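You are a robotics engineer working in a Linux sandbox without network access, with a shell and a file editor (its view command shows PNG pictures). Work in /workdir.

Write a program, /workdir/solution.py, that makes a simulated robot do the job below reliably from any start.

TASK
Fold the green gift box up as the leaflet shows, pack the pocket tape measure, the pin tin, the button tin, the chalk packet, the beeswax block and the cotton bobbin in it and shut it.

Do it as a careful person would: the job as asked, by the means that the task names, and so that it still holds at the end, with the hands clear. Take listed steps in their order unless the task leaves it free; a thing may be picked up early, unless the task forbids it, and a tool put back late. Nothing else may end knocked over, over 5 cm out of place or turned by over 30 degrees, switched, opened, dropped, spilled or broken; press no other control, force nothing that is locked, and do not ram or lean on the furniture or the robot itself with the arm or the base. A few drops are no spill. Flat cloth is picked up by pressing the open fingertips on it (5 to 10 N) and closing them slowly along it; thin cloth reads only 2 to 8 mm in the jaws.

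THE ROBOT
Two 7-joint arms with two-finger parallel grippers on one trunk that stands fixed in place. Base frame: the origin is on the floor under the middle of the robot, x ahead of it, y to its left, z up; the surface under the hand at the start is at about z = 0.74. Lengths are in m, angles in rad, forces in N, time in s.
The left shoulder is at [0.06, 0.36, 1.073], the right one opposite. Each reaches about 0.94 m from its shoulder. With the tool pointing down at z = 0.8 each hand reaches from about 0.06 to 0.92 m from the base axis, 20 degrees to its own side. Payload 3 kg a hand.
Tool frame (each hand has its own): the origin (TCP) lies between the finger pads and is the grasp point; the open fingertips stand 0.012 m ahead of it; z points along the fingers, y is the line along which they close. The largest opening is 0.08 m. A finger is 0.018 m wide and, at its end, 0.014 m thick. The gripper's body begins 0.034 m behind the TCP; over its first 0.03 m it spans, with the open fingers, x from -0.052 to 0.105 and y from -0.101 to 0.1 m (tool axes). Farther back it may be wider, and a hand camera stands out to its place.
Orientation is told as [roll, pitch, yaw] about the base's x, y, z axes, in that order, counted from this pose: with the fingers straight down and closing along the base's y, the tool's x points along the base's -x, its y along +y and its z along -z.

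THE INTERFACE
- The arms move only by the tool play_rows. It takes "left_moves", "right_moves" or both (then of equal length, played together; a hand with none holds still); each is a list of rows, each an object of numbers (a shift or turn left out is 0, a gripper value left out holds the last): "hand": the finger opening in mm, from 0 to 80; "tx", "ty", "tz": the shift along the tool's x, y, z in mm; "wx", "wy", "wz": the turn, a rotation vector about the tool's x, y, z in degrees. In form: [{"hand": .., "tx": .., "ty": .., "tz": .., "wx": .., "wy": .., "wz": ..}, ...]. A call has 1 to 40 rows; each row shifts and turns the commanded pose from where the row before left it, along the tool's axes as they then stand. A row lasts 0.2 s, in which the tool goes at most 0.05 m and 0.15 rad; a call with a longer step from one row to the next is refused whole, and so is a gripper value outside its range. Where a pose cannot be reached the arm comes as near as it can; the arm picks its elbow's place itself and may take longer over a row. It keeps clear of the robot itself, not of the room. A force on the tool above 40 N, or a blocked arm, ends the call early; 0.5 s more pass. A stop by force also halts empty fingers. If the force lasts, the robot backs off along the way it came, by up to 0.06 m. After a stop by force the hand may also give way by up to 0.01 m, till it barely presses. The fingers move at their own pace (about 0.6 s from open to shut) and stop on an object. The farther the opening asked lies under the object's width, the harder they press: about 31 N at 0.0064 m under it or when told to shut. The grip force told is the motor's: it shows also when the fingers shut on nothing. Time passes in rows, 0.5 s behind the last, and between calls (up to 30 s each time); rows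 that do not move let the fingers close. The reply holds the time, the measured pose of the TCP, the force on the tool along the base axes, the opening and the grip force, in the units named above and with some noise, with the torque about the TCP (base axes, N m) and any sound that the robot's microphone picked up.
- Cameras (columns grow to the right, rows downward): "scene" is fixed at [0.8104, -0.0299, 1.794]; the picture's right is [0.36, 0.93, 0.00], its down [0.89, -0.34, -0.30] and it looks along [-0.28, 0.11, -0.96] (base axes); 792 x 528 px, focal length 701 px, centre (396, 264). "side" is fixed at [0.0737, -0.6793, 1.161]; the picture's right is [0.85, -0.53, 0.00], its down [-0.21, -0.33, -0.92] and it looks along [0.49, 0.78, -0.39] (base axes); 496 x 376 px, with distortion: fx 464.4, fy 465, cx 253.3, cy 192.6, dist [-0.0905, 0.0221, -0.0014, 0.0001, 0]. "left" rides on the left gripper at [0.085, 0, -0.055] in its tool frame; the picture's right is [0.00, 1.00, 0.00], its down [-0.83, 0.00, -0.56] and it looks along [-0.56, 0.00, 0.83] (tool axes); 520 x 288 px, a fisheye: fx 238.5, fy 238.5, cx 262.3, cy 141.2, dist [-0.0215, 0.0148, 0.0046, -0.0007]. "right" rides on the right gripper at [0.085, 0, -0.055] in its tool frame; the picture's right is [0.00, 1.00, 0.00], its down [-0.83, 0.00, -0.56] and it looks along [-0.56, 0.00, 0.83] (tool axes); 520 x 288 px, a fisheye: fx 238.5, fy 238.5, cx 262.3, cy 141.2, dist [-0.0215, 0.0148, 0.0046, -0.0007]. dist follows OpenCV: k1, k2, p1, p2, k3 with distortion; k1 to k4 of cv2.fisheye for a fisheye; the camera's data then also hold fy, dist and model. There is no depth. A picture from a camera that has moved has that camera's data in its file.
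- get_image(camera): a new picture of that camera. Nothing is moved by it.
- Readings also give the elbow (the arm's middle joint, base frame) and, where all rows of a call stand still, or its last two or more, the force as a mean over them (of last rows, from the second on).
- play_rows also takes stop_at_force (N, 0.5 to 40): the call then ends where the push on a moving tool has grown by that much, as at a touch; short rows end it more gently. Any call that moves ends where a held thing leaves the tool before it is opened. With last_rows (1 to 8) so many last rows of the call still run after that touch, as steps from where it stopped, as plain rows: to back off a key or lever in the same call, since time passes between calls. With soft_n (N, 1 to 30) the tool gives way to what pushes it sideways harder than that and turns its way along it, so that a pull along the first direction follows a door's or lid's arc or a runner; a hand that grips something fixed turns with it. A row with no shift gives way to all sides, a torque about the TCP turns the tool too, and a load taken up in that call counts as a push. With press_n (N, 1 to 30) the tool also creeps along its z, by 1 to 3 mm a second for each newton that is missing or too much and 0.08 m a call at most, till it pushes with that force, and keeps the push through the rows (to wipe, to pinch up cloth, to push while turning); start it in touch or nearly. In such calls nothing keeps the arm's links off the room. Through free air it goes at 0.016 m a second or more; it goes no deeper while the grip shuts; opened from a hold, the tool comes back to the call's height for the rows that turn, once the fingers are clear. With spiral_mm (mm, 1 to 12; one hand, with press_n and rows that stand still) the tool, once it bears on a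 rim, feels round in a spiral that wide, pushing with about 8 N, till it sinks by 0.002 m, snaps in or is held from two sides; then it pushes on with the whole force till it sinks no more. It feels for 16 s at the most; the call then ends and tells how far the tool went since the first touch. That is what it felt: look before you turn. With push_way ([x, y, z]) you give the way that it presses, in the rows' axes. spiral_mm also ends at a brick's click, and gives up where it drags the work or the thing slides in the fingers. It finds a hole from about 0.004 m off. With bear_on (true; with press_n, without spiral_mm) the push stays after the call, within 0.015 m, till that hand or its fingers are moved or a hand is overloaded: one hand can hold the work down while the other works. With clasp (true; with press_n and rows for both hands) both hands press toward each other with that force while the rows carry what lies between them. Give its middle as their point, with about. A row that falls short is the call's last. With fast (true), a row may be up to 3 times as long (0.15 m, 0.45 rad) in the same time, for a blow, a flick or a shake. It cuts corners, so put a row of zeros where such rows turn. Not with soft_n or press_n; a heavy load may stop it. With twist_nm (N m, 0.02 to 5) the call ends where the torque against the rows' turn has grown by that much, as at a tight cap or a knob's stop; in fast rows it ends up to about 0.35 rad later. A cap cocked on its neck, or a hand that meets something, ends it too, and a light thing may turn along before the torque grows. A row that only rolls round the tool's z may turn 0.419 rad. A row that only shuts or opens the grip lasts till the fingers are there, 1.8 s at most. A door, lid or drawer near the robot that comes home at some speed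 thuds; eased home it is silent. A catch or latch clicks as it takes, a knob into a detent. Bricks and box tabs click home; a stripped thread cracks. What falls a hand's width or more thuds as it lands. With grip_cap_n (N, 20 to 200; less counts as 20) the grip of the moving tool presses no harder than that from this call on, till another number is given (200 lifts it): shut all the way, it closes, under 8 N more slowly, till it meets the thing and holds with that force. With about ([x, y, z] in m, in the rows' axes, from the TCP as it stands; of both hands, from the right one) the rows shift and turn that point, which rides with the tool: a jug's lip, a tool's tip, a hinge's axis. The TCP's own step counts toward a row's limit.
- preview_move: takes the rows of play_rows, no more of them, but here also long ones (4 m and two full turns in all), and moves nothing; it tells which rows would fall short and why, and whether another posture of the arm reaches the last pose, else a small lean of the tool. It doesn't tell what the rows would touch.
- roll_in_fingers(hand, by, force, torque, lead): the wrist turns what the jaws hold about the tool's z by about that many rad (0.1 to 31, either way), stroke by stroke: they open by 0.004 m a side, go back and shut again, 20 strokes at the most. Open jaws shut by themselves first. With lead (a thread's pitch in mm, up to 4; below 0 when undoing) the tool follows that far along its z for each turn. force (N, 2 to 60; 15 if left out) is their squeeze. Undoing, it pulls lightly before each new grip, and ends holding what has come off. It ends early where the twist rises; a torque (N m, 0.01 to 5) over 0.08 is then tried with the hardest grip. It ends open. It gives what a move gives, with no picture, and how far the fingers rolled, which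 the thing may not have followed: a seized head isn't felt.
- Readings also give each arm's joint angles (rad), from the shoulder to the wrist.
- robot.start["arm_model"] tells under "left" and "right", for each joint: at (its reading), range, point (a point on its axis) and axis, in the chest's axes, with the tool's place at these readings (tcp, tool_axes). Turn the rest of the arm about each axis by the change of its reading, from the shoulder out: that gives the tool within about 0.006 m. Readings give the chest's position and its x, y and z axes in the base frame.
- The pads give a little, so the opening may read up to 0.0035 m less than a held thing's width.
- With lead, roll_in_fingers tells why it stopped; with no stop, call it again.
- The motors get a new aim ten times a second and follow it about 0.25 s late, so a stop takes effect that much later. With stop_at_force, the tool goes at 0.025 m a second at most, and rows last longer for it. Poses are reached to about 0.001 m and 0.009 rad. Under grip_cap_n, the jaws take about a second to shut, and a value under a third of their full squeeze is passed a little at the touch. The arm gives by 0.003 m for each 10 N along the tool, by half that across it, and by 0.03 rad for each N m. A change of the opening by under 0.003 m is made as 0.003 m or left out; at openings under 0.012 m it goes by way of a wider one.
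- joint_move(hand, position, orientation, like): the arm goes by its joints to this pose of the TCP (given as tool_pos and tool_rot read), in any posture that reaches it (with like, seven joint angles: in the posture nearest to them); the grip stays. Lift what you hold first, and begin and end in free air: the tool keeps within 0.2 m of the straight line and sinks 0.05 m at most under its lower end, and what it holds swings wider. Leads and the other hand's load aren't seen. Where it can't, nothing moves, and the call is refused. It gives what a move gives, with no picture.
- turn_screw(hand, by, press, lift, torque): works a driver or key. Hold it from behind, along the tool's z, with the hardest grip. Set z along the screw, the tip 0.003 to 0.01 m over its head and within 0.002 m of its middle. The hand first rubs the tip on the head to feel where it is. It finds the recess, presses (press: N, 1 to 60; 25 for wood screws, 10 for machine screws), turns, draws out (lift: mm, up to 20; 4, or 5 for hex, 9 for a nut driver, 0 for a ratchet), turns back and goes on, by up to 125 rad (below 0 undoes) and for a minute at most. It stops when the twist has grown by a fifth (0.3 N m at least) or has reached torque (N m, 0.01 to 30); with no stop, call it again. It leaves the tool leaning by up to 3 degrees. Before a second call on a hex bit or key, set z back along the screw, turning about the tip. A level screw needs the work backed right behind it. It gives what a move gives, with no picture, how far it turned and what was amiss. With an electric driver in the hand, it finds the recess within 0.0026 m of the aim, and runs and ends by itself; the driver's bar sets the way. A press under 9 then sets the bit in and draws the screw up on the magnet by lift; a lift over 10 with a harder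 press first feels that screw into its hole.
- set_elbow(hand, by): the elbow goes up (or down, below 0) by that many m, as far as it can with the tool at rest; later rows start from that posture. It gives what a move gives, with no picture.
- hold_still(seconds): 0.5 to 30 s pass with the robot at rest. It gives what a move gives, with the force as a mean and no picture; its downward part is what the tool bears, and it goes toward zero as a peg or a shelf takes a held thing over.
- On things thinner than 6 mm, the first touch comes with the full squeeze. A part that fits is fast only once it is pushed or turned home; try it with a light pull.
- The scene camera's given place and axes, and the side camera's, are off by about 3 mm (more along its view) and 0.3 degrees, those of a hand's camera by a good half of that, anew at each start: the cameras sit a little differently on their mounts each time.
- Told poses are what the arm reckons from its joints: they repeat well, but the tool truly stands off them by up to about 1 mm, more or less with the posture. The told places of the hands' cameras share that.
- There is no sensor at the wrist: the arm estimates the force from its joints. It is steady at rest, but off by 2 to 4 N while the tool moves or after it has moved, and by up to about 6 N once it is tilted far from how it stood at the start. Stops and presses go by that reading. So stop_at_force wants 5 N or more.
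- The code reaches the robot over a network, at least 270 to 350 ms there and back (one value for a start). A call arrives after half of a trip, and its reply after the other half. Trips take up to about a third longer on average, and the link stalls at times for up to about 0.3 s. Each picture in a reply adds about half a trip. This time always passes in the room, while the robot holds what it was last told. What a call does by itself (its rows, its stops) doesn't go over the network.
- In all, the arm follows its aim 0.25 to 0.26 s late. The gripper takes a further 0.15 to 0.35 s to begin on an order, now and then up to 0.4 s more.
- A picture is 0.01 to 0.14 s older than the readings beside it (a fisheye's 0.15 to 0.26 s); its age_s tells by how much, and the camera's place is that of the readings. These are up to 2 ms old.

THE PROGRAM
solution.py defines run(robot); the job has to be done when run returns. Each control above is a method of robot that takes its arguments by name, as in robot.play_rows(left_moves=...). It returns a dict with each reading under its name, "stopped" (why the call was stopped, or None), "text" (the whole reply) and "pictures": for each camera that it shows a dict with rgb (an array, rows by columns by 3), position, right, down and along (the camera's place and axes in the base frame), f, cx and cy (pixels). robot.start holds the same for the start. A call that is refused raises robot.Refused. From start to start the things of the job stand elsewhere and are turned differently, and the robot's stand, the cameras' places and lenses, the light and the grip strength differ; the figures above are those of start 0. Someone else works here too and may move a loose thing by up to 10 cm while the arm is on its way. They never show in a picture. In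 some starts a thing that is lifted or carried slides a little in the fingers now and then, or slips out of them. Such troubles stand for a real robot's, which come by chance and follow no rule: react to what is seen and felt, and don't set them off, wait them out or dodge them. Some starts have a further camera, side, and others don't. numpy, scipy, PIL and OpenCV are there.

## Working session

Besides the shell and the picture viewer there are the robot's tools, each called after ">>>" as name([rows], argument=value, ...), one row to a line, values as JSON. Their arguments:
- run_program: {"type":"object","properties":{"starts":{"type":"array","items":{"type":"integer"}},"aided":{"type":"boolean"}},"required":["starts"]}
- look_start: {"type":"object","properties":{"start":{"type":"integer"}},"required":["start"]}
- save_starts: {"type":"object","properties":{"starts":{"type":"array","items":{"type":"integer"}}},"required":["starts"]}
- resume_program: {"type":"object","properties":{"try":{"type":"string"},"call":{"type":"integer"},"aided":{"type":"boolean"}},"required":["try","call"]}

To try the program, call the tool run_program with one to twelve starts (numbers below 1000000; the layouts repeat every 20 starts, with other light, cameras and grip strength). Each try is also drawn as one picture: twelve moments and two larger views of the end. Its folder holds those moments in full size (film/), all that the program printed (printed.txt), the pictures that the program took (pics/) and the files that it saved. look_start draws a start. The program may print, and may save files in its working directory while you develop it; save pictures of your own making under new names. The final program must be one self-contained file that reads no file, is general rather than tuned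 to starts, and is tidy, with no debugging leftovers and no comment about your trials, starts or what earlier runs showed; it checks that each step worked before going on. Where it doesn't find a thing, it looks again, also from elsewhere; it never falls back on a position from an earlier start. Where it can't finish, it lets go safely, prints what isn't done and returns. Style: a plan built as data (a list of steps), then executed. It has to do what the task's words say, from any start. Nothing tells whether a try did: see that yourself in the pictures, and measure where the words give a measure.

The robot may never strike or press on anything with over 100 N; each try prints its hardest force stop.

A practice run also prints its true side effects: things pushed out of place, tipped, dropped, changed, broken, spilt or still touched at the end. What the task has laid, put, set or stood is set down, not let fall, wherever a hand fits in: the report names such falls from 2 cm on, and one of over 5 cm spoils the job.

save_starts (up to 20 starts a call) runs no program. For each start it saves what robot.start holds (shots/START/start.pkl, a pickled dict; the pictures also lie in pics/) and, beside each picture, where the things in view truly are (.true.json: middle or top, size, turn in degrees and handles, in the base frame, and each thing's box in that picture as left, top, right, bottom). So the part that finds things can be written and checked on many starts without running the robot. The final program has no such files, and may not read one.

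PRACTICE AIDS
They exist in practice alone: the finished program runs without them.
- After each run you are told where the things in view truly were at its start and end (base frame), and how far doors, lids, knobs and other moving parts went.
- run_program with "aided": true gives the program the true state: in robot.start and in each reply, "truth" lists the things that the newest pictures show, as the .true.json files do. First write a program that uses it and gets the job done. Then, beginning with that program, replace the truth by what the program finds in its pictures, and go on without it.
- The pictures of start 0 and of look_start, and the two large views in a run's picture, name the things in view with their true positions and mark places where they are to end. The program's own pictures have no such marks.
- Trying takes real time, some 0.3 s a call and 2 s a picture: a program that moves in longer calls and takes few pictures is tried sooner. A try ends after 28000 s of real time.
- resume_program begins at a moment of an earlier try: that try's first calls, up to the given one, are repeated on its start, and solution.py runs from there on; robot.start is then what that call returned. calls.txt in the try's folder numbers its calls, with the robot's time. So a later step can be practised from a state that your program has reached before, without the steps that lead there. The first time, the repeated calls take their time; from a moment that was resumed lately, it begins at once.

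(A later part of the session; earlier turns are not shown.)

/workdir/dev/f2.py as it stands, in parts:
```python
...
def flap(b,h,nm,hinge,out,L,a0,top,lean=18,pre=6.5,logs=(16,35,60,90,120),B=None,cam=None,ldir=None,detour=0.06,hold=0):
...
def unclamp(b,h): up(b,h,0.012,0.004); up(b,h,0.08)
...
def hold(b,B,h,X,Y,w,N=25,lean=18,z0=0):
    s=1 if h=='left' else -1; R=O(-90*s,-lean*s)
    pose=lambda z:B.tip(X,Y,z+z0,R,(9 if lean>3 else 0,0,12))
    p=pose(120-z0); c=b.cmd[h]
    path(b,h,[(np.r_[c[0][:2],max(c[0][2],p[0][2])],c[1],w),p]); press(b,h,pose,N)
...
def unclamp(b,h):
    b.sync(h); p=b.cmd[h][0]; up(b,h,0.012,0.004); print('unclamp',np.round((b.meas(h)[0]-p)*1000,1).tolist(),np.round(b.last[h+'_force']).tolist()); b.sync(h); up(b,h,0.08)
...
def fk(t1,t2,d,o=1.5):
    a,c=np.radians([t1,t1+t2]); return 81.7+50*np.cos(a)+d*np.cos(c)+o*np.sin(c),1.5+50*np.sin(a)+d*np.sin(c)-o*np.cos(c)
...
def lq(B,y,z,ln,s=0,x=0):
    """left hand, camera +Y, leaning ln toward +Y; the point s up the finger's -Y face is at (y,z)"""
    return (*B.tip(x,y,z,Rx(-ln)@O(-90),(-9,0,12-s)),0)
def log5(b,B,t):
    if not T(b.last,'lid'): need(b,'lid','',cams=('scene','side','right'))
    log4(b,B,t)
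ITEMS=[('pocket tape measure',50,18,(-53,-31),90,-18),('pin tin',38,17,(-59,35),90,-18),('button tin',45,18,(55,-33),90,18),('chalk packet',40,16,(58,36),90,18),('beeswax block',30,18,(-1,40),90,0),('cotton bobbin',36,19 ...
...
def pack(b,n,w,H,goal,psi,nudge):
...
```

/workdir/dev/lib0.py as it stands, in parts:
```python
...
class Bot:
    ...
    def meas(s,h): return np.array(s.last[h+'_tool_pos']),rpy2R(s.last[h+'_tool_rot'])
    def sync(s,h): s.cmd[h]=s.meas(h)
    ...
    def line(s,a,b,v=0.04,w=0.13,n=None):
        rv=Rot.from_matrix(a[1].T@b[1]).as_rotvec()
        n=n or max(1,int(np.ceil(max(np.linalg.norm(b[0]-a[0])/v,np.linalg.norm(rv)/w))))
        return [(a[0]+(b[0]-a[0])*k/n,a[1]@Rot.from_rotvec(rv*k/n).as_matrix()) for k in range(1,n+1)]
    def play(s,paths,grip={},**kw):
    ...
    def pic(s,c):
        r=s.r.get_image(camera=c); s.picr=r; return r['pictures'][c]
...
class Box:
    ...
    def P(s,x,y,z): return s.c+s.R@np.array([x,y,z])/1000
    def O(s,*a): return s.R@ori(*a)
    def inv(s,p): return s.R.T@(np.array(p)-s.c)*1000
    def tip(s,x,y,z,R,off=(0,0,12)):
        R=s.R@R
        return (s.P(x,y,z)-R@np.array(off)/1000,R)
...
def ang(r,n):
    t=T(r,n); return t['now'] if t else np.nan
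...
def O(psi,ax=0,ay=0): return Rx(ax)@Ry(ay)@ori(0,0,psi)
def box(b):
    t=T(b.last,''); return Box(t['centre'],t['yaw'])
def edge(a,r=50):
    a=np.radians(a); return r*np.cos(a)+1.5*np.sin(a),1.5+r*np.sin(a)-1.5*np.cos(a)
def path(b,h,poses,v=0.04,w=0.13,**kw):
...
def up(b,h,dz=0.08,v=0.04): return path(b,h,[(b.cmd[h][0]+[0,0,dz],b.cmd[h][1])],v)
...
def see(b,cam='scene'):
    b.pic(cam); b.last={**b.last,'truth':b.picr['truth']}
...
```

>>> resume_program(try="053_start11", call=220, aided=true)

```text
start 11: the program ran to its end; ended at 693 s after 80 calls; force stops 0; side effects: none; picture: runs/054_start11/film.png
truly, at the start (base frame, m): green gift box middle [0.501, 0.095, 0.741], turned 2.0 degrees; pocket tape measure middle [0.587, -0.342, 0.749], turned -22.0 degrees; green gift box inside top [0.501, 0.097, 0.743], turned 2.0 degrees; pin tin middle [0.53, -0.19, 0.748], turned 149.0 degrees; button tin middle [0.464, -0.265, 0.749], turned -102.0 degrees; chalk packet middle [0.452, -0.161, 0.748], turned 87.0 degrees; beeswax block middle [0.666, -0.098, 0.749], turned 93.0 degrees; cotton bobbin middle [0.708, -0.276, 0.749], turned 39.0 degrees; green gift box right back ear middle [0.614, 0.205, 0.741], turned to 0.0 degrees (shut 90.0, open 0.0); green gift box right side middle [0.618, 0.099, 0.741], turned to 0.0 degrees (shut 90.0, open 0.0); green gift box back wall middle [0.497, 0.202, 0.741], turned to -0.0 degrees (shut 90.0, open 0.0); green gift box right lid wing middle [0.6, 0.31, 0.741], turned to 0.0 degrees (shut 90.0, open 0.0); green gift box right front ear middle [0.621, -0.008, 0.741], turned to -0.0 degrees (shut 90.0, open 0.0); green gift box lid middle [0.494, 0.304, 0.741], turned to 0.0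 degrees (shut 90.0, open 0.0); green gift box front wall middle [0.504, -0.011, 0.741], turned to -0.0 degrees (shut 90.0, open 0.0); green gift box wall top middle [0.505, -0.04, 0.741], turned to -0.0 degrees (shut 90.0, open 0.0)
truly, at the end (base frame, m): green gift box middle [0.513, 0.098, 0.741], turned 2.0 degrees; pocket tape measure middle [0.463, 0.067, 0.752], turned -25.0 degrees; green gift box inside top [0.513, 0.1, 0.743], turned 2.0 degrees; pin tin middle [0.454, 0.131, 0.751], turned -88.0 degrees; button tin middle [0.567, 0.068, 0.752], turned -97.0 degrees; chalk packet middle [0.568, 0.137, 0.751], turned 92.0 degrees; beeswax block middle [0.51, 0.138, 0.752], turned 92.0 degrees; cotton bobbin middle [0.516, 0.076, 0.752], turned 41.0 degrees; green gift box wall top middle [0.517, 0.02, 0.792], turned to 85.7 degrees (shut 90.0, open 0.0); green gift box inner wall middle [0.517, 0.023, 0.767], turned to 93.5 degrees (shut 90.0, open 0.0); green gift box front wall middle [0.517, 0.016, 0.767], turned to 89.4 degrees (shut 90.0, open 0.0); green gift box right front ear middle [0.579, 0.022, 0.767], turned to 89.6 degrees (shut 90.0, open 0.0); green gift box left front ear middle [0.454, 0.017, 0.767], turned to 89.6 degrees (shut 90.0, open 0.0); green gift box right side middle [0.605, 0.102, 0.767], turned to 89.1 degrees (shut 90.0, open 0.0); green gift box lid flap middle [0.505, 0.3, 0.901], turned to 100.7 degrees (shut 90.0, open 0.0); green gift box left side middle [0.422, 0.094, 0.767], turned to 89.3 degrees (shut 90.0, open 0.0)
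truly, parts that move: green gift box right back ear turns from 90 (shut) to 0 (open) degrees: 0 at the start, 0 to 85.4 on the way, 85.4 at the end; green gift box right side turns from 90 (shut) to 0 (open) degrees: 0 at the start, 0 to 89.2 on the way, 89.1 at the end; green gift box back wall turns from 90 (shut) to 0 (open) degrees: -0 at the start, -0 to 42.5 on the way, 42.4 at the end; green gift box right lid wing turns from 90 (shut) to 0 (open) degrees: 0 at the start, 0 to 93.4 on the way, 93.4 at the end; green gift box right front ear turns from 90 (shut) to 0 (open) degrees: -0 at the start, -0 to 90.1 on the way, 89.6 at the end; green gift box lid turns from 90 (shut) to 0 (open) degrees: 0 at the start, 0 to 18.4 on the way, 6.2 at the end; green gift box front wall turns from 90 (shut) to 0 (open) degrees: -0 at the start, -0 to 90.5 on the way, 89.4 at the end; green gift box wall top turns from 90 (shut) to 0 (open) degrees: -0 at the start, -0 to 85.7 on the way, 85.7 at the end
rel B44 L6 f101 w93 w93 [0, 1, -1] [-1, -1, 18] [0.0, 0.0, 2.0]
missing ['lid']
rest f101 e86 s89 s89 [0, 0, -1] [0, -2, 18] [0.0, 0.0, 1.0]
missing ['lid']
free f101 e86 s89 s89 [0, 1, -1] [-1, -1, -2] [-1.0, 0.0, 1.0]
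pocket tape measure 49.0 [1.0, -2.0, 4.0] [-51.0, -29.0, 12.0] -25.0 0 [0.0, 0.0, 1.0]
pin tin 37.4 [-0.0, -1.0, 6.0] [-58.0, 35.0, 11.0] -88.0 0 [0.0, 0.0, 1.0]
button tin 43.6 [0.0, 2.0, -0.0] [53.0, -32.0, 12.0] -97.0 0 [0.0, 0.0, 1.0]
chalk packet 39.2 [-1.0, -0.0, -0.0] [56.0, 37.0, 11.0] 92.0 0 [0.0, 0.0, 1.0]
beeswax block 29.2 [-0.0, -0.0, 0.0] [-2.0, 40.0, 12.0] 92.0 0 [0.0, 0.0, 1.0]
cotton bobbin 34.9 [0.0, -0.0, -1.0] [2.0, -22.0, 12.0] 41.0 0 [0.0, 0.0, 1.0]
missing ['lid']
end f101 s89 s89 [0, -1, 0] [0, -1, 0] [-1.0, 0.0, 1.0]
```

```bash
cd /workdir; tail -1 runs/054_start11/calls.txt; cat > dev/e36.py <<'E'
def run(robot):
    b=Bot(robot); see(b,'scene'); B=box(b); h='left'
    hold(b,B,'right',0,-79,70,N=15,lean=22,z0=50)
    path(b,h,[lq(B,290,130,45),lq(B,*fk(30,6,125),55)])
    for t1,t2,d,ln in ((50,8,125,50),(70,10,126,35),(90,14,128,25),(91,30,129,20),(91,40,130,20)):
        path(b,h,[lq(B,*fk(t1,t2,d),ln)],v=0.008); log5(b,B,(t1,t2,d))
    b.sync('right'); c=b.cmd['right']; path(b,'right',[(c[0]+[0,0,0.015],c[1]),(c[0]+B.R@[0,-0.15,0.05],c[1])],v=0.015); b.sync('right'); log5(b,B,'Roff')
    for t2 in (50,60,68,74,80,85,90,91):
        path(b,h,[lq(B,*fk(91,t2,131),12)],v=0.005); log5(b,B,t2)
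    b.last=b.r.hold_still(seconds=6); b.pic('side')
    up(b,h,0.03,0.005); log5(b,B,'up'); up(b,h,0.1); b.last=b.r.hold_still(seconds=10); log5(b,B,'end'); b.pic('side')
E
cat dev/lib0.py dev/f2.py dev/e36.py > solution.py
```

```text
300 692.6 s get_image
```

>>> resume_program(try="054_start11", call=300, aided=true)

```text
start 11: the program ran to its end; ended at 750 s after 25 calls; force stops 2, the hardest at 50 N; side effects: gift box flap is still touched; picture: runs/055_start11/film.png
truly, at the start (base frame, m): green gift box middle [0.501, 0.095, 0.741], turned 2.0 degrees; pocket tape measure middle [0.587, -0.342, 0.749], turned -22.0 degrees; green gift box inside top [0.501, 0.097, 0.743], turned 2.0 degrees; pin tin middle [0.53, -0.19, 0.748], turned 149.0 degrees; button tin middle [0.464, -0.265, 0.749], turned -102.0 degrees; chalk packet middle [0.452, -0.161, 0.748], turned 87.0 degrees; beeswax block middle [0.666, -0.098, 0.749], turned 93.0 degrees; cotton bobbin middle [0.708, -0.276, 0.749], turned 39.0 degrees; green gift box right back ear middle [0.614, 0.205, 0.741], turned to 0.0 degrees (shut 90.0, open 0.0); green gift box right side middle [0.618, 0.099, 0.741], turned to 0.0 degrees (shut 90.0, open 0.0); green gift box back wall middle [0.497, 0.202, 0.741], turned to -0.0 degrees (shut 90.0, open 0.0); green gift box right lid wing middle [0.6, 0.31, 0.741], turned to 0.0 degrees (shut 90.0, open 0.0); green gift box right front ear middle [0.621, -0.008, 0.741], turned to -0.0 degrees (shut 90.0, open 0.0); green gift box lid middle [0.494, 0.304, 0.741], turned to 0.0 degrees (shut 90.0, open 0.0); green gift box front wall middle [0.504, -0.011, 0.741], turned to -0.0 degrees (shut 90.0, open 0.0); green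 gift box wall top middle [0.505, -0.04, 0.741], turned to -0.0 degrees (shut 90.0, open 0.0)
truly, at the end (base frame, m): green gift box middle [0.514, 0.09, 0.741], turned 1.0 degrees; pocket tape measure middle [0.463, 0.06, 0.752], turned -25.0 degrees; green gift box inside top [0.514, 0.091, 0.743], turned 1.0 degrees; pin tin middle [0.456, 0.124, 0.751], turned -90.0 degrees; button tin middle [0.568, 0.058, 0.752], turned -99.0 degrees; chalk packet middle [0.57, 0.127, 0.751], turned 91.0 degrees; beeswax block middle [0.513, 0.131, 0.752], turned 90.0 degrees; cotton bobbin middle [0.517, 0.068, 0.752], turned 39.0 degrees; green gift box lid flap middle [0.515, 0.055, 0.909], turned to -3.9 degrees (shut 90.0, open 0.0); green gift box lid middle [0.514, 0.125, 0.843], turned to 58.5 degrees (shut 90.0, open 0.0); green gift box left lid wing middle [0.428, 0.108, 0.831], turned to 92.9 degrees (shut 90.0, open 0.0); green gift box right lid wing middle [0.6, 0.11, 0.831], turned to 93.0 degrees (shut 90.0, open 0.0); green gift box wall top middle [0.515, 0.011, 0.792], turned to 90.3 degrees (shut 90.0, open 0.0); green gift box front wall middle [0.515, 0.008, 0.767], turned to 89.4 degrees (shut 90.0, open 0.0); green gift box inner wall middle [0.515, 0.015, 0.767], turned to 88.9 degrees (shut 90.0, open 0.0); green gift box left side middle [0.423, 0.089, 0.767], turned to 89.6 degrees (shut 90.0, open 0.0)
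truly, parts that move: green gift box right back ear turns from 90 (shut) to 0 (open) degrees: 0 at the start, 0 to 85.5 on the way, 85.4 at the end; green gift box right side turns from 90 (shut) to 0 (open) degrees: 0 at the start, 0 to 89.1 on the way, 89.1 at the end; green gift box back wall turns from 90 (shut) to 0 (open) degrees: -0 at the start, -0 to 90.5 on the way, 90.5 at the end; green gift box right lid wing turns from 90 (shut) to 0 (open) degrees: 0 at the start, 0 to 93.4 on the way, 93 at the end; green gift box right front ear turns from 90 (shut) to 0 (open) degrees: -0 at the start, -0 to -0 on the way, -0 at the end; green gift box lid turns from 90 (shut) to 0 (open) degrees: 0 at the start, 0 to 94.6 on the way, 58.5 at the end; green gift box front wall turns from 90 (shut) to 0 (open) degrees: -0 at the start, -0 to 90.3 on the way, 89.4 at the end; green gift box wall top turns from 90 (shut) to 0 (open) degrees: -0 at the start, -0 to 90.3 on the way, 90.3 at the end
press right [-2.0, -3.0, 16.0] [0.8, 0.2, 3.2] 2.4 
(50, 8, 125) B52 L6 f101 w93 w93 [0, 2, -1] [0, 0, 14] [0.0, 0.0, 1.0]
(70, 10, 126) B71 L9 f101 w93 w93 [-1, 0, -1] [-1, -1, 16] [0.0, 0.0, 1.0]
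(90, 14, 128) B91 L14 f101 w93 w93 [-1, 1, 0] [0, -2, 15] [0.0, 0.0, 1.0]
(91, 30, 129) B91 L31 f101 w93 w93 [0, 2, 0] [0, 0, 16] [0.0, 0.0, 2.0]
(91, 40, 130) B91 L40 f100 w93 w93 [-1, 3, 1] [0, -2, 15] [0.0, 0.0, 2.0]
Roff B91 L40 f89 w93 w93 s89 [0, 1, 0] [1, 0, -1] [1.0, -1.0, 1.0]
50 B91 L49 f89 w93 w93 [0, 1, 0] [2, 0, -1] [1.0, -4.0, 1.0]
60 B91 L59 f89 w93 w93 [-1, 0, 1] [2, 0, 0] [1.0, -5.0, 1.0]
68 B91 L68 f89 w93 w93 [0, -1, 2] [1, 0, -1] [1.0, -5.0, 1.0]
74 B91 L73 f89 w93 w93 [-1, -2, 1] [1, 0, -1] [1.0, -6.0, 1.0]
80 B91 L74 f89 w93 w93 [-8, 9, 34] [1, 0, -1] [2.0, -7.0, 1.0]
!! ['stopped in row 2 (left hand): the force on the tool passed its limit at 50 N (the readings are from after the stop); the commanded pose is now the measured one']
85 B91 L74 f88 w93 w93 [0, -2, 3] [1, 0, -1] [-1.0, -8.0, 1.0]
!! ['stopped in row 5 (left hand): the force on the tool passed its limit at 50 N (the readings are from after the stop); the commanded pose is now the measured one']
90 B88 L77 f78 w93 w93 [-2, -2, 2] [0, 2, 0] [3.0, -9.0, 1.0]
91 B88 L93 f-44 w93 w93 [1, 1, 14] [-1, 0, 0] [2.0, -8.0, 1.0]
up B86 L82 f-9 w93 w93 [0, 0, -1] [-1, 0, 0] [1.0, -8.0, 1.0]
end B79 L58 f-4 w93 w93 [0, 1, 1] [-1, -1, -1] [1.0, -8.0, 1.0]
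```

```bash
cd /workdir; python3 - <<'E'
s=open('dev/e36.py').read()
s=s.replace(",(91,30,129,20),(91,40,130,20))",",(91,22,129,20))").replace("c[0]+[0,0,0.015]","c[0]+B.R@[0,-0.003,0.008]").replace("[0,-0.15,0.05]","[0,-0.15,0.02]").replace("for t2 in (50,60,68,74,80,85,90,91):","for t2 in (35,50,68,73,76,80,85,90,91):").replace("v=0.005); log5(b,B,t2)","v=0.005); log5(b,B,t2)\n        if b.last['left_force'][2]>12: break\n        if t2<69: B=box(b)")
open('dev/e36.py','w').write(s)
E
cat dev/lib0.py dev/f2.py dev/e36.py > solution.py
```

```text
(no output)
```

>>> resume_program(try="054_start11", call=300, aided=true)

```text
start 11: the program ran to its end; ended at 751 s after 25 calls; force stops 0; side effects: none; picture: runs/056_start11/film.png
truly, at the start (base frame, m): green gift box middle [0.501, 0.095, 0.741], turned 2.0 degrees; pocket tape measure middle [0.587, -0.342, 0.749], turned -22.0 degrees; green gift box inside top [0.501, 0.097, 0.743], turned 2.0 degrees; pin tin middle [0.53, -0.19, 0.748], turned 149.0 degrees; button tin middle [0.464, -0.265, 0.749], turned -102.0 degrees; chalk packet middle [0.452, -0.161, 0.748], turned 87.0 degrees; beeswax block middle [0.666, -0.098, 0.749], turned 93.0 degrees; cotton bobbin middle [0.708, -0.276, 0.749], turned 39.0 degrees; green gift box right back ear middle [0.614, 0.205, 0.741], turned to 0.0 degrees (shut 90.0, open 0.0); green gift box right side middle [0.618, 0.099, 0.741], turned to 0.0 degrees (shut 90.0, open 0.0); green gift box back wall middle [0.497, 0.202, 0.741], turned to -0.0 degrees (shut 90.0, open 0.0); green gift box right lid wing middle [0.6, 0.31, 0.741], turned to 0.0 degrees (shut 90.0, open 0.0); green gift box right front ear middle [0.621,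 -0.008, 0.741], turned to -0.0 degrees (shut 90.0, open 0.0); green gift box lid middle [0.494, 0.304, 0.741], turned to 0.0 degrees (shut 90.0, open 0.0); green gift box front wall middle [0.504, -0.011, 0.741], turned to -0.0 degrees (shut 90.0, open 0.0); green gift box wall top middle [0.505, -0.04, 0.741], turned to -0.0 degrees (shut 90.0, open 0.0)
truly, at the end (base frame, m): green gift box middle [0.516, 0.016, 0.741], turned 2.0 degrees; pocket tape measure middle [0.464, -0.012, 0.752], turned -25.0 degrees; green gift box inside top [0.516, 0.017, 0.743], turned 2.0 degrees; pin tin middle [0.457, 0.052, 0.751], turned -89.0 degrees; button tin middle [0.57, -0.013, 0.752], turned -98.0 degrees; chalk packet middle [0.57, 0.056, 0.751], turned 92.0 degrees; beeswax block middle [0.513, 0.059, 0.752], turned 91.0 degrees; cotton bobbin middle [0.518, -0.004, 0.752], turned 40.0 degrees; green gift box wall top middle [0.518, -0.063, 0.792], turned to 85.8 degrees (shut 90.0, open 0.0); green gift box lid flap middle [0.514, 0.07, 0.918], turned to 100.4 degrees (shut 90.0, open 0.0); green gift box front wall middle [0.518, -0.066, 0.767], turned to 89.4 degrees (shut 90.0, open 0.0); green gift box inner wall middle [0.518, -0.059, 0.767], turned to 93.4 degrees (shut 90.0, open 0.0); green gift box lid middle [0.513, 0.109, 0.854], turned to 55.1 degrees (shut 90.0, open 0.0); green gift box right lid wing middle [0.6, 0.092, 0.852], turned to 93.3 degrees (shut 90.0, open 0.0); green gift box left lid wing middle [0.428, 0.087, 0.852], turned to 93.2 degrees (shut 90.0, open 0.0); green gift box right side middle [0.608, 0.019, 0.767], turned to 89.5 degrees (shut 90.0, open 0.0)
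truly, parts that move: green gift box right back ear turns from 90 (shut) to 0 (open) degrees: 0 at the start, 0 to 85.4 on the way, 85.4 at the end; green gift box right side turns from 90 (shut) to 0 (open) degrees: 0 at the start, 0 to 89.5 on the way, 89.5 at the end; green gift box back wall turns from 90 (shut) to 0 (open) degrees: -0 at the start, -0 to 90.5 on the way, 90.5 at the end; green gift box right lid wing turns from 90 (shut) to 0 (open) degrees: 0 at the start, 0 to 93.4 on the way, 93.3 at the end; green gift box right front ear turns from 90 (shut) to 0 (open) degrees: -0 at the start, -0 to -0 on the way, -0 at the end; green gift box lid turns from 90 (shut) to 0 (open) degrees: 0 at the start, 0 to 92.3 on the way, 55.1 at the end; green gift box front wall turns from 90 (shut) to 0 (open) degrees: -0 at the start, -0 to 89.5 on the way, 89.4 at the end; green gift box wall top turns from 90 (shut) to 0 (open) degrees: -0 at the start, -0 to 85.8 on the way, 85.8 at the end
press right [-1.0, -1.0, 14.0] [0.7, 0.3, 3.4] 2.4 
(50, 8, 125) B51 L6 f101 w93 w93 [0, 2, -1] [-1, -1, 15] [0.0, 0.0, 1.0]
(70, 10, 126) B71 L9 f101 w93 w93 [-1, 0, -1] [-1, -1, 14] [0.0, 0.0, 1.0]
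(90, 14, 128) B91 L14 f101 w93 w93 [-1, 1, 0] [-1, 0, 15] [0.0, 0.0, 1.0]
(91, 22, 129) B91 L22 f101 w93 w93 [0, 1, 0] [-1, 0, 15] [0.0, 0.0, 2.0]
Roff B91 L22 f101 w93 w93 [0, 1, 0] [0, 2, 0] [0.0, 0.0, 1.0]
35 B91 L23 f101 w93 w93 [0, 1, 1] [1, 2, -2] [1.0, -31.0, 1.0]
50 B91 L44 f101 w93 w93 [-1, 1, 2] [1, 1, -2] [0.0, -21.0, 1.0]
68 B91 L65 f101 w93 w93 [0, 1, 2] [0, 0, -2] [-1.0, -17.0, 1.0]
73 B91 L72 f101 w93 w93 [0, 1, 1] [0, 0, -2] [-0.0, -13.0, 1.0]
76 B91 L75 f101 w93 w93 [0, 0, 1] [1, 0, -2] [-0.0, -13.0, 1.0]
80 B91 L79 f101 w93 w93 [0, -1, 0] [1, 0, -2] [-0.0, -13.0, 1.0]
85 B91 L86 f100 w93 w93 [1, -1, 0] [1, 0, -2] [-0.0, -13.0, 1.0]
90 B91 L92 f100 w93 w93 [1, 0, 2] [1, 0, -2] [-0.0, -13.0, 1.0]
91 B91 L92 f100 w93 w93 [0, 1, 5] [1, 0, -2] [-0.0, -13.0, 1.0]
up B87 L81 f100 w93 w93 [-1, 0, 0] [1, 0, -2] [-0.0, -13.0, 1.0]
end B51 L55 f100 w93 w93 [-1, 0, -1] [-1, 0, -2] [-0.0, -13.0, 1.0]
```

```bash
cd /workdir; tail -22 runs/047_start11/calls.txt | cut -c1-100; cat runs/047_start11/printed.txt | tail -5 | cut -c1-400
```

```text
156 376.7 s play_rows
157 380.1 s play_rows
158 383.4 s play_rows
159 385.7 s play_rows
160 387.9 s play_rows
161 391.7 s hold_still
162 393.9 s play_rows
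163 395.5 s play_rows
164 396.8 s play_rows
165 399.2 s play_rows
166 400.4 s play_rows
167 402.7 s play_rows
168 405.0 s play_rows
169 406.0 s play_rows
170 407.6 s play_rows
171 410.1 s play_rows
172 412.2 s play_rows
173 414.1 s play_rows
174 415.8 s play_rows
175 421.6 s hold_still
176 424.4 s play_rows
177 424.7 s get_image
right lid wing [ a2 z1 F7,0 b0,1,2] [16 a16 z11 F7,-4 b1,1,3] [35 a35 z25 F4,-2 b1,1,3] [60 a52 z34 F1,-2 b1,1,3] [90 a84 z39 F2,3 b1,1,3] [120 a108 z36 F1,4 b1,1,3] [135 a124 z31 F-0,6 b1,1,3] W=125 LW=73 LBE=84 RBE=82 LS=89 REST box[514, 100, 742]y3t0 LW=73 LBE=84 RW=72 RBE=82 LS=89
lid flap [ a1 z1 F12,-0 b0,1,2] [16 a16 z12 F14,-3 b-1,1,2] [35 a37 z26 F9,-1 b-1,1,2] [55 a52 z33 F6,-0 b-1,1,2] =52 LW=73 LBE=84 RBE=82 RW=72 LS=89 REST box[514, 99, 742]y2t0 LW=73 FL=27 LBE=84 RBE=82 RW=72 LS=89
unclamp [-0.6, -0.4, 0.3] [3.0, 2.0, 6.0]
press right [-4.0, -1.0, 18.0] [-0.8, -0.9, 2.9] 2.3 
lid flap [35 a30 z18 F2,0 b0,1,2] [60 a55 z30 F4,2 b0,1,2] [90 a87 z37 F4,2 b0,1,2] [120 a117 z33 F1,4 b0,1,2] [140 a137 z26 F1,3 b0,1,2] =85 FL=137 IW=94 FW=90 LFE=90 RFE=90 RW=72 REST box[513, 99, 742]y2t0 WT=85 IW=94 FW=90 LFE=90 RFE=90 FL=80 LS=89 RS=89
```

```bash
cd /workdir; cat >> dev/f2.py <<'E'
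def raise_back(b,B):
    h='left'
    fl=lambda a:lq(B,284.5+edge(a,41.5)[0],edge(a,41.5)[1],0,12)
    path(b,h,[lq(B,340,90,0),lq(B,335,8,0)]); path(b,h,[fl(a) for a in range(25,91,5)],v=0.01); log5(b,B,'flap')
    path(b,h,[lq(B,287,0.8,0)],v=0.004); path(b,h,[lq(B,283,0.8,0)],v=0.001); b.last=b.r.hold_still(seconds=3); log5(b,B,0)
    def at(a,s=1.5):
        r=np.interp(a,[0,6,32],[200.8,199.5,199]); return lq(B,81.7+r*np.cos(np.radians(a)),2+r*np.sin(np.radians(a)),np.interp(a,[2,15,32],[0,28,55]),s)
    path(b,h,[at(a) for a in (*np.arange(0.7,5,0.7),*range(6,33,2))]); log5(b,B,32)
    if ang(b.last,"lid")<0.5: raise SystemExit
    path(b,h,[at(32,28)],v=0.004)
    path(b,h,[lq(B,*fk(t1,t2,d),ln) for t1,t2,d,ln in ((45,13,126,50),(61,12,127,40),(78,12,128,30),(91,16,130,25))],v=0.008); log5(b,B,'up')
    b.last=b.r.hold_still(seconds=5)
    path(b,h,[lq(B,*fk(t1,t2,d),ln) for t1,t2,d,ln in ((75,12,132,30),(60,10,134,40),(40,5,135,50))],v=0.012); log5(b,B,'rel')
    path(b,h,[lq(B,280,100,50),lq(B,350,200,20)])
E
cat > dev/e37.py <<'E'
def run(robot):
    b=Bot(robot); see(b,'scene'); B=box(b); h='left'
    path(b,'left',[(B.P(100,300,130),O(-90))])
    flap(b,'left','right lid wing',(87.2,230),(1,0),41.8,72,160,hold=5,detour=0,lean=0,logs=())
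    path(b,'left',[(B.P(100,230,130),O(-90))])
    flap(b,'left','left lid wing',(-87.2,230),(-1,0),41.8,72,160,hold=5,detour=0,lean=0,logs=())
    raise_back(b,box(b)); unclamp(b,'right')
    for it in ITEMS: pack(b,*it)
    see(b,'scene'); B=box(b)
    hold(b,B,'right',0,-79,70,N=15,lean=22,z0=50)
    path(b,h,[lq(B,290,110,45),lq(B,*fk(30,6,120),55)])
    path(b,h,[lq(B,*fk(t1,t2,d),ln) for t1,t2,d,ln in ((50,8,120,50),(70,10,120,35),(90,14,120,30),(91,34,120,30))],v=0.008); log5(b,B,'broken')
    b.sync('right'); c=b.cmd['right']; path(b,'right',[(c[0]+B.R@[0,-0.003,0.008],c[1]),(c[0]+B.R@[0,-0.15,0.02],c[1])],v=0.015); b.sync('right'); log5(b,B,'Roff')
    path(b,h,[lq(B,*fk(90,t2,120),30) for t2 in range(38,69,5)],v=0.005); log5(b,B,68)
E
cat dev/lib0.py dev/f2.py dev/e37.py > solution.py
```

```text
(no output)
```

>>> resume_program(try="047_start11", call=167, aided=true)

```text
start 11: the program ran to its end; ended at 647 s after 96 calls; force stops 0; side effects: gift box lid is still touched; picture: runs/057_start11/film.png
truly, at the start (base frame, m): green gift box middle [0.501, 0.095, 0.741], turned 2.0 degrees; pocket tape measure middle [0.587, -0.342, 0.749], turned -22.0 degrees; green gift box inside top [0.501, 0.097, 0.743], turned 2.0 degrees; pin tin middle [0.53, -0.19, 0.748], turned 149.0 degrees; button tin middle [0.464, -0.265, 0.749], turned -102.0 degrees; chalk packet middle [0.452, -0.161, 0.748], turned 87.0 degrees; beeswax block middle [0.666, -0.098, 0.749], turned 93.0 degrees; cotton bobbin middle [0.708, -0.276, 0.749], turned 39.0 degrees; green gift box right back ear middle [0.614, 0.205, 0.741], turned to 0.0 degrees (shut 90.0, open 0.0); green gift box right side middle [0.618, 0.099, 0.741], turned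 to 0.0 degrees (shut 90.0, open 0.0); green gift box back wall middle [0.497, 0.202, 0.741], turned to -0.0 degrees (shut 90.0, open 0.0); green gift box right lid wing middle [0.6, 0.31, 0.741], turned to 0.0 degrees (shut 90.0, open 0.0); green gift box right front ear middle [0.621, -0.008, 0.741], turned to -0.0 degrees (shut 90.0, open 0.0); green gift box lid middle [0.494, 0.304, 0.741], turned to 0.0 degrees (shut 90.0, open 0.0); green gift box front wall middle [0.504, -0.011, 0.741], turned to -0.0 degrees (shut 90.0, open 0.0); green gift box wall top middle [0.505, -0.04, 0.741], turned to -0.0 degrees (shut 90.0, open 0.0)
truly, at the end (base frame, m): green gift box middle [0.513, 0.093, 0.741], turned 2.0 degrees; pocket tape measure middle [0.463, 0.063, 0.752], turned -23.0 degrees; green gift box inside top [0.513, 0.095, 0.743], turned 2.0 degrees; pin tin middle [0.455, 0.129, 0.751], turned -88.0 degrees; button tin middle [0.568, 0.063, 0.752], turned -97.0 degrees; chalk packet middle [0.568, 0.132, 0.751], turned 92.0 degrees; green gift box lid middle [0.513, 0.103, 0.819], turned to 68.2 degrees (shut 90.0, open 0.0); green gift box lid flap middle [0.516, 0.014, 0.837], turned to 52.0 degrees (shut 90.0, open 0.0); green gift box wall top middle [0.516, 0.015, 0.792], turned to 85.8 degrees (shut 90.0, open 0.0); green gift box left lid wing middle [0.427, 0.09, 0.803], turned to 91.8 degrees (shut 90.0, open 0.0); green gift box right lid wing middle [0.599, 0.096, 0.803], turned to 92.6 degrees (shut 90.0, open 0.0); green gift box inner wall middle [0.516, 0.018, 0.767], turned to 93.4 degrees (shut 90.0, open 0.0); green gift box front wall middle [0.516, 0.011, 0.767], turned to 89.4 degrees (shut 90.0, open 0.0); green gift box left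 front ear middle [0.454, 0.013, 0.767], turned to 89.6 degrees (shut 90.0, open 0.0); green gift box left side middle [0.422, 0.09, 0.767], turned to 89.3 degrees (shut 90.0, open 0.0); green gift box back wall middle [0.511, 0.174, 0.767], turned to 90.5 degrees (shut 90.0, open 0.0)
truly, parts that move: green gift box right back ear turns from 90 (shut) to 0 (open) degrees: 0 at the start, -1 to 142.2 on the way, 85.3 at the end; green gift box right side turns from 90 (shut) to 0 (open) degrees: 0 at the start, 0 to 89.3 on the way, 89.1 at the end; green gift box back wall turns from 90 (shut) to 0 (open) degrees: -0 at the start, -0.2 to 90.5 on the way, 90.5 at the end; green gift box right lid wing turns from 90 (shut) to 0 (open) degrees: 0 at the start, 0 to 157.5 on the way, 92.6 at the end; green gift box right front ear turns from 90 (shut) to 0 (open) degrees: -0 at the start, -0 to 90.2 on the way, 89.6 at the end; green gift box lid turns from 90 (shut) to 0 (open) degrees: 0 at the start, 0 to 68.2 on the way, 68.2 at the end; green gift box front wall turns from 90 (shut) to 0 (open) degrees: -0 at the start, -0 to 90.5 on the way, 89.4 at the end; green gift box wall top turns from 90 (shut) to 0 (open) degrees: -0 at the start, -0 to 85.8 on the way, 85.8 at the end
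right lid wing [160 a157 z16 F-1,3 b0,1,2] =85 RW=158 IW=94 FW=90 LFE=90 RFE=90 FL=27 REST box[513, 99, 742]y2t0 WT=85 IW=94 FW=90 LFE=90 RFE=90 RW=93 LS=89 RS=89
left lid wing [160 a156 z17 F2,4 b-1,1,2] =86 LW=156 IW=94 FW=89 LFE=90 RFE=90 FL=27 REST box[514, 99, 742]y2t0 WT=86 IW=94 FW=89 LFE=90 RFE=90 LW=92 LS=89 RS=89
flap B-1 L0 f88 w93 [-1, 3, 1] [-2, -1, 18] [0.0, 0.0, 2.0]
0 B-1 L0 f93 w93 [0, 8, 1] [-2, -1, 18] [0.0, 0.0, 2.0]
32 B24 L13 f51 w93 [1, 2, -4] [-1, -5, 18] [-0.0, -2.0, 2.0]
up B90 L16 f52 w92 [2, 3, -2] [-1, -2, 18] [-0.0, -2.0, 2.0]
rel B43 L4 f52 w93 [0, 2, 0] [-2, -3, 19] [-0.0, -1.0, 1.0]
pocket tape measure 49.0 [2.0, 1.0, -1.0] [-51.0, -30.0, 12.0] -23.0 0 [0.0, 0.0, 1.0]
pin tin 37.4 [1.0, 1.0, -0.0] [-57.0, 36.0, 11.0] -88.0 0 [0.0, 0.0, 1.0]
button tin 43.6 [1.0, 0.0, -2.0] [54.0, -33.0, 12.0] -97.0 0 [0.0, 0.0, 1.0]
chalk packet 39.2 [-1.0, -0.0, -1.0] [56.0, 36.0, 11.0] 92.0 0 [0.0, 0.0, 1.0]
beeswax block 29.2 [-0.0, 0.0, -1.0] [-1.0, 40.0, 12.0] 92.0 0 [0.0, 0.0, 1.0]
cotton bobbin 34.9 [2.0, 1.0, -1.0] [3.0, -21.0, 12.0] 41.0 0 [0.0, 0.0, 1.0]
press right [-2.0, -1.0, 16.0] [0.5, 0.8, 3.4] 2.5 
broken B91 L35 f52 w92 [-1, 2, -1] [-1, 0, 14] [0.0, 0.0, 2.0]
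Roff B90 L35 f52 w93 w92 e90 [-1, 2, 0] [1, 0, 0] [-0.0, -1.0, 1.0]
68 B91 L68 f52 w93 w92 [0, 1, 2] [1, 0, 0] [-0.0, -5.0, 1.0]
```

```bash
cd /workdir; tail -1 runs/057_start11/calls.txt; cat >> dev/f2.py <<'E'
def rq(B,y,z,ln): return (*B.tip(0,y,z,O(90,ln),(-9,0,12)),0)
def flp(t2,tf,r,o=1.5):
    y,z=fk(90,t2,152.8,0); a=np.radians(90+t2+tf); return y+r*np.cos(a)+o*np.sin(a),z+r*np.sin(a)-o*np.cos(a)
E
cat > dev/e38.py <<'E'
def run(robot):
    b=Bot(robot); see(b,'scene'); B=box(b); h='left'
    p,R=b.meas(h); e=B.inv(p+R@np.array([-9,0,12])/1000); d=np.hypot(e[0*0+1]-81.7,e[2]-51.5); print('d',d)
    path(b,'right',[rq(B,-150,130,35),rq(B,*flp(68,52,32,14),35)]); b.pic('right')
    for tf,r in ((52,32),(65,31),(80,29.5),(95,28),(108,26)):
        path(b,'right',[rq(B,*flp(68,tf,r),35)],v=0.003); log5(b,B,(tf,r))
    for t2,r in ((72,24),(76,20.5)):
        b.play({'right':b.line(b.cmd['right'],rq(B,*flp(t2,108,r),35),n=5),'left':b.line(b.cmd['left'],lq(B,*fk(90,t2,d),30),n=5)}); log5(b,B,(t2,r))
    b.pic('side')
    path(b,'right',[rq(B,-90,72,35)],v=0.005); log5(b,B,'Rback'); path(b,'right',[rq(B,-200,130,35)])
    for t2 in (80,85,90,92):
        path(b,h,[lq(B,*fk(90,t2,d),np.interp(t2,[76,85],[30,15]))],v=0.004); log5(b,B,t2)
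        if b.last['left_force'][2]>12: break
    b.last=b.r.hold_still(seconds=6); log5(b,B,'held')
    up(b,h,0.03,0.005); log5(b,B,'up'); up(b,h,0.1); b.last=b.r.hold_still(seconds=20); log5(b,B,'end'); b.pic('side')
E
cat dev/lib0.py dev/f2.py dev/e38.py > solution.py
```

```text
263 647.2 s play_rows
```

>>> resume_program(try="057_start11", call=263, aided=true)

```text
start 11: the program ran to its end; ended at 701 s after 22 calls; force stops 0; side effects: gift box lid is still touched; picture: runs/058_start11/film.png
truly, at the start (base frame, m): green gift box middle [0.501, 0.095, 0.741], turned 2.0 degrees; pocket tape measure middle [0.587, -0.342, 0.749], turned -22.0 degrees; green gift box inside top [0.501, 0.097, 0.743], turned 2.0 degrees; pin tin middle [0.53, -0.19, 0.748], turned 149.0 degrees; button tin middle [0.464, -0.265, 0.749], turned -102.0 degrees; chalk packet middle [0.452, -0.161, 0.748], turned 87.0 degrees; beeswax block middle [0.666, -0.098, 0.749], turned 93.0 degrees; cotton bobbin middle [0.708, -0.276, 0.749], turned 39.0 degrees; green gift box right back ear middle [0.614, 0.205, 0.741], turned to 0.0 degrees (shut 90.0, open 0.0); green gift box right side middle [0.618, 0.099, 0.741], turned to 0.0 degrees (shut 90.0, open 0.0); green gift box back wall middle [0.497, 0.202, 0.741], turned to -0.0 degrees (shut 90.0, open 0.0); green gift box right lid wing middle [0.6, 0.31, 0.741], turned to 0.0 degrees (shut 90.0, open 0.0); green gift box right front ear middle [0.621, -0.008, 0.741], turned to -0.0 degrees (shut 90.0, open 0.0); green gift box lid middle [0.494, 0.304, 0.741], turned to 0.0 degrees (shut 90.0, open 0.0); green gift box front wall middle [0.504, -0.011, 0.741], turned to -0.0 degrees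 (shut 90.0, open 0.0); green gift box wall top middle [0.505, -0.04, 0.741], turned to -0.0 degrees (shut 90.0, open 0.0)
truly, at the end (base frame, m): green gift box middle [0.519, -0.112, 0.743], turned -3.0 degrees; pocket tape measure middle [0.463, -0.13, 0.753], turned -29.0 degrees; pin tin middle [0.509, -0.214, 0.748], turned 177.0 degrees; button tin middle [0.464, -0.267, 0.749], turned -102.0 degrees; chalk packet middle [0.449, -0.218, 0.748], turned 88.0 degrees; beeswax block middle [0.666, -0.098, 0.749], turned 93.0 degrees; cotton bobbin middle [0.708, -0.276, 0.749], turned 39.0 degrees; green gift box lid flap middle [0.525, 0.01, 0.955], turned to 53.1 degrees (shut 90.0, open 0.0); green gift box lid middle [0.525, 0.006, 0.865], turned to 9.5 degrees (shut 90.0, open 0.0); green gift box wall top middle [0.515, -0.191, 0.792], turned to 85.6 degrees (shut 90.0, open 0.0); green gift box left lid wing middle [0.437, -0.007, 0.872], turned to 91.7 degrees (shut 90.0, open 0.0); green gift box front wall middle [0.515, -0.194, 0.767], turned to 89.4 degrees (shut 90.0, open 0.0); green gift box inner wall middle [0.515, -0.187, 0.768], turned to 93.6 degrees (shut 90.0, open 0.0); green gift box right lid wing middle [0.61, -0.016, 0.872], turned to 92.5 degrees (shut 90.0, open 0.0); green gift box back wall middle [0.523, -0.02, 0.767], turned to 66.6 degrees (shut 90.0, open 0.0); green gift box right side middle [0.611, -0.116, 0.768], turned to 89.0 degrees (shut 90.0, open 0.0)
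truly, parts that move: green gift box right back ear turns from 90 (shut) to 0 (open) degrees: 0 at the start, 0 to 89.4 on the way, 88.1 at the end; green gift box right side turns from 90 (shut) to 0 (open) degrees: 0 at the start, 0 to 89.2 on the way, 89 at the end; green gift box back wall turns from 90 (shut) to 0 (open) degrees: -0 at the start, -0 to 87.2 on the way, 66.6 at the end; green gift box right lid wing turns from 90 (shut) to 0 (open) degrees: 0 at the start, 0 to 157.5 on the way, 92.5 at the end; green gift box right front ear turns from 90 (shut) to 0 (open) degrees: -0 at the start, -0 to -0 on the way, -0 at the end; green gift box lid turns from 90 (shut) to 0 (open) degrees: 0 at the start, 0 to 16.2 on the way, 9.5 at the end; green gift box front wall turns from 90 (shut) to 0 (open) degrees: -0 at the start, -0 to 90.5 on the way, 89.4 at the end; green gift box wall top turns from 90 (shut) to 0 (open) degrees: -0 at the start, -0 to 85.6 on the way, 85.6 at the end
d 45.605263474202715
(52, 32) B82 L12 w93 w92 e89 [-1, 1, 0] [-1, -1, -2] [0.0, -10.0, 2.0]
(65, 31) B82 L12 w93 w92 e89 [-1, 1, 0] [2, 0, -2] [0.0, -11.0, 2.0]
(80, 29.5) B82 L12 w93 w92 e89 [-1, 1, 0] [2, 0, -1] [0.0, -12.0, 2.0]
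(95, 28) B80 L12 w93 w92 e89 [-1, 1, 0] [0, -2, -1] [0.0, -13.0, 2.0]
(108, 26) B80 L12 w93 w92 e89 [-1, 1, 0] [0, -2, -1] [0.0, -13.0, 2.0]
(72, 24) B87 L10 w92 e89 e89 [-1, 0, 0] [0, -1, -2] [2.0, -45.0, 1.0]
(76, 20.5) B84 L11 e89 e89 s89 [-1, 0, 0] [2, 0, -2] [2.0, -53.0, 2.0]
Rback B79 L11 w92 e89 e89 [-1, 0, -1] [0, 1, -1] [1.0, -62.0, 2.0]
80 B78 L11 w92 w92 e89 e89 [0, 1, -1] [0, -2, -1] [0.0, -74.0, 2.0]
85 B78 L11 w92 e89 e89 [1, 0, -1] [1, -1, 0] [0.0, -86.0, 2.0]
90 B76 L11 w92 e88 e89 [1, 0, -1] [1, -1, -1] [0.0, -90.0, 2.0]
92 B75 L10 w92 e88 e88 [0, 0, -1] [1, -1, -1] [0.0, -93.0, 2.0]
held B75 L10 w92 e88 e88 [0, 0, -1] [1, -1, 0] [0.0, -93.0, 2.0]
up B77 L10 w92 e88 e88 [0, 1, -2] [1, -1, -1] [0.0, -95.0, 7.0]
end B68 L10 f53 w92 w92 [0, 0, -1] [1, -1, 0] [1.0, -97.0, 3.0]
```

View /workdir/runs/058_start11/film.png

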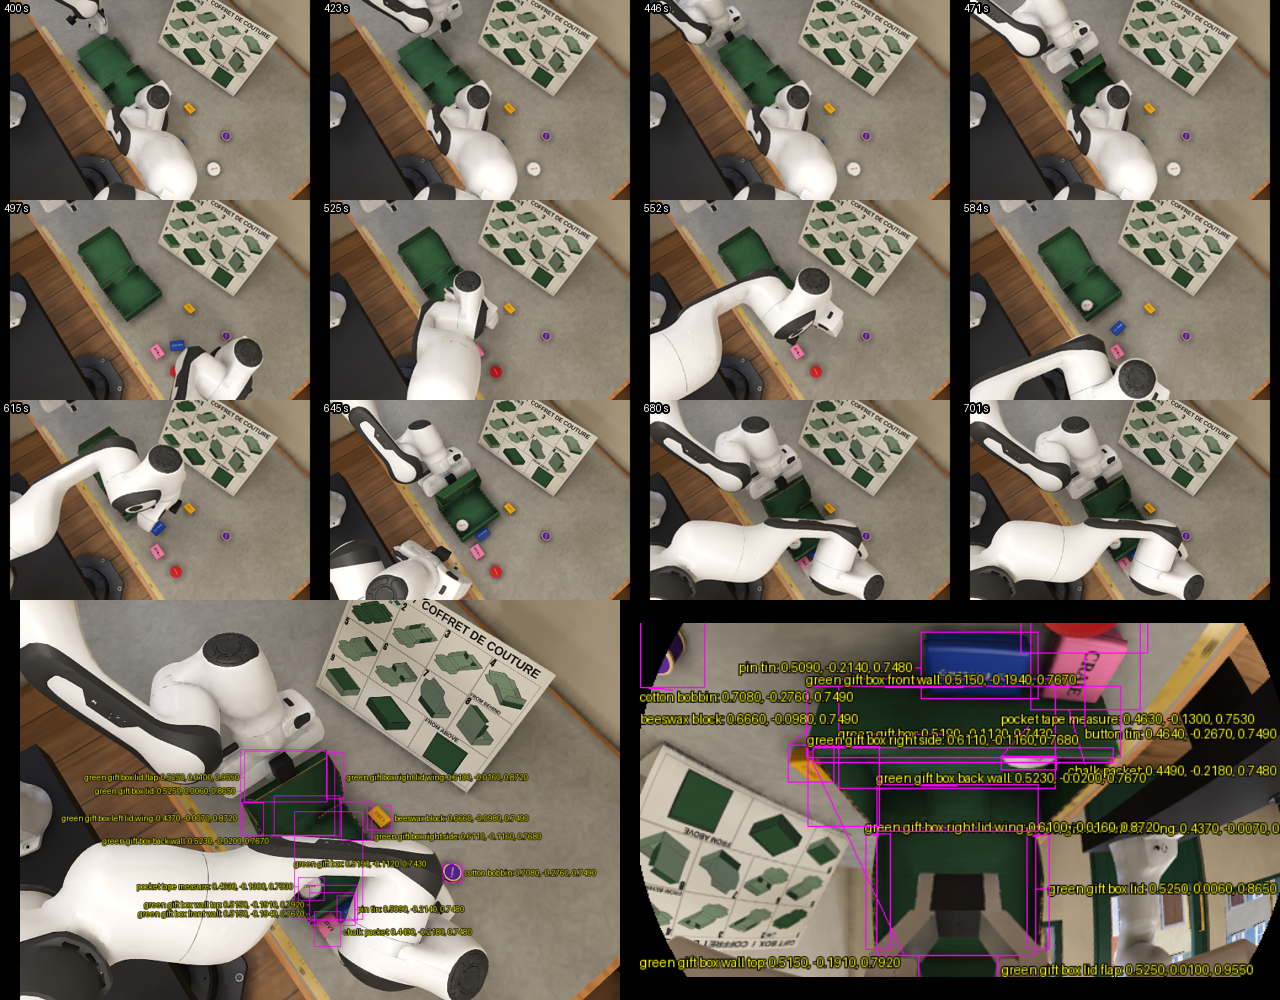

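```bash
cd /workdir; diff <(sed -n 1,263p runs/057_start11/calls.txt) <(sed -n 1,263p runs/058_start11/calls.txt) | head -12; head -3 runs/058_start11/calls.txt; sed -n 196,215p runs/057_start11/calls.txt | tr '\n' ';';  sed -n 196,215p runs/058_start11/calls.txt | tr '\n' ';'
```

```text
209,263c209,263
< 209 527.7 s play_rows
< 210 529.2 s play_rows
< 211 530.7 s play_rows
< 212 531.9 s play_rows
< 213 533.7 s play_rows
< 214 536.1 s play_rows
< 215 537.5 s play_rows
< 216 541.0 s play_rows
< 217 542.4 s play_rows
< 218 545.0 s play_rows
< 219 546.8 s play_rows
1 3.3 s play_rows
2 6.7 s play_rows
3 8.1 s play_rows
196 494.9 s play_rows;197 496.8 s play_rows;198 501.4 s play_rows;199 502.9 s play_rows;200 504.5 s play_rows;201 505.9 s play_rows;202 507.9 s play_rows;203 510.4 s play_rows;204 511.9 s play_rows;205 516.7 s play_rows;206 518.2 s play_rows;207 520.8 s play_rows;208 522.6 s play_rows;209 527.7 s play_rows;210 529.2 s play_rows;211 530.7 s play_rows;212 531.9 s play_rows;213 533.7 s play_rows;214 536.1 s play_rows;215 537.5 s play_rows;196 494.9 s play_rows;197 496.8 s play_rows;198 501.4 s play_rows;199 502.9 s play_rows;200 504.5 s play_rows;201 505.9 s play_rows;202 507.9 s play_rows;203 510.4 s play_rows;204 511.9 s play_rows;205 516.7 s play_rows;206 518.2 s play_rows;207 520.8 s play_rows;208 522.6 s play_rows;209 524.8 s play_rows;210 526.4 s play_rows;211 528.0 s play_rows;212 529.2 s play_rows;213 531.0 s play_rows;214 533.4 s play_rows;215 534.8 s play_rows;
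```

```bash
cd /workdir; python3 - <<'E'
a=open('dev/e37.py').read().split('\n'); i=[k for k,l in enumerate(a) if 'for it in ITEMS' in l][0]
b=open('dev/e38.py').read().split('\n')
s='\n'.join(a[:2]+[a[i].replace('ITEMS','ITEMS[1:]')]+a[i+1:])+"    see(b,'scene'); B=box(b)\n"+'\n'.join(b[2:])
open('dev/e39.py','w').write(s); print(s[:400])
E
cat dev/lib0.py dev/f2.py dev/e39.py > solution.py
```

```text
def run(robot):
    b=Bot(robot); see(b,'scene'); B=box(b); h='left'
    for it in ITEMS[1:]: pack(b,*it)
    see(b,'scene'); B=box(b)
    hold(b,B,'right',0,-79,70,N=15,lean=22,z0=50)
    path(b,h,[lq(B,290,110,45),lq(B,*fk(30,6,120),55)])
    path(b,h,[lq(B,*fk(t1,t2,d),ln) for t1,t2,d,ln in ((50,8,120,50),(70,10,120,35),(90,14,120,30),(91,34,120,30))],v=0.008); log5(b,B,'broken')
    b.sync('ri
```

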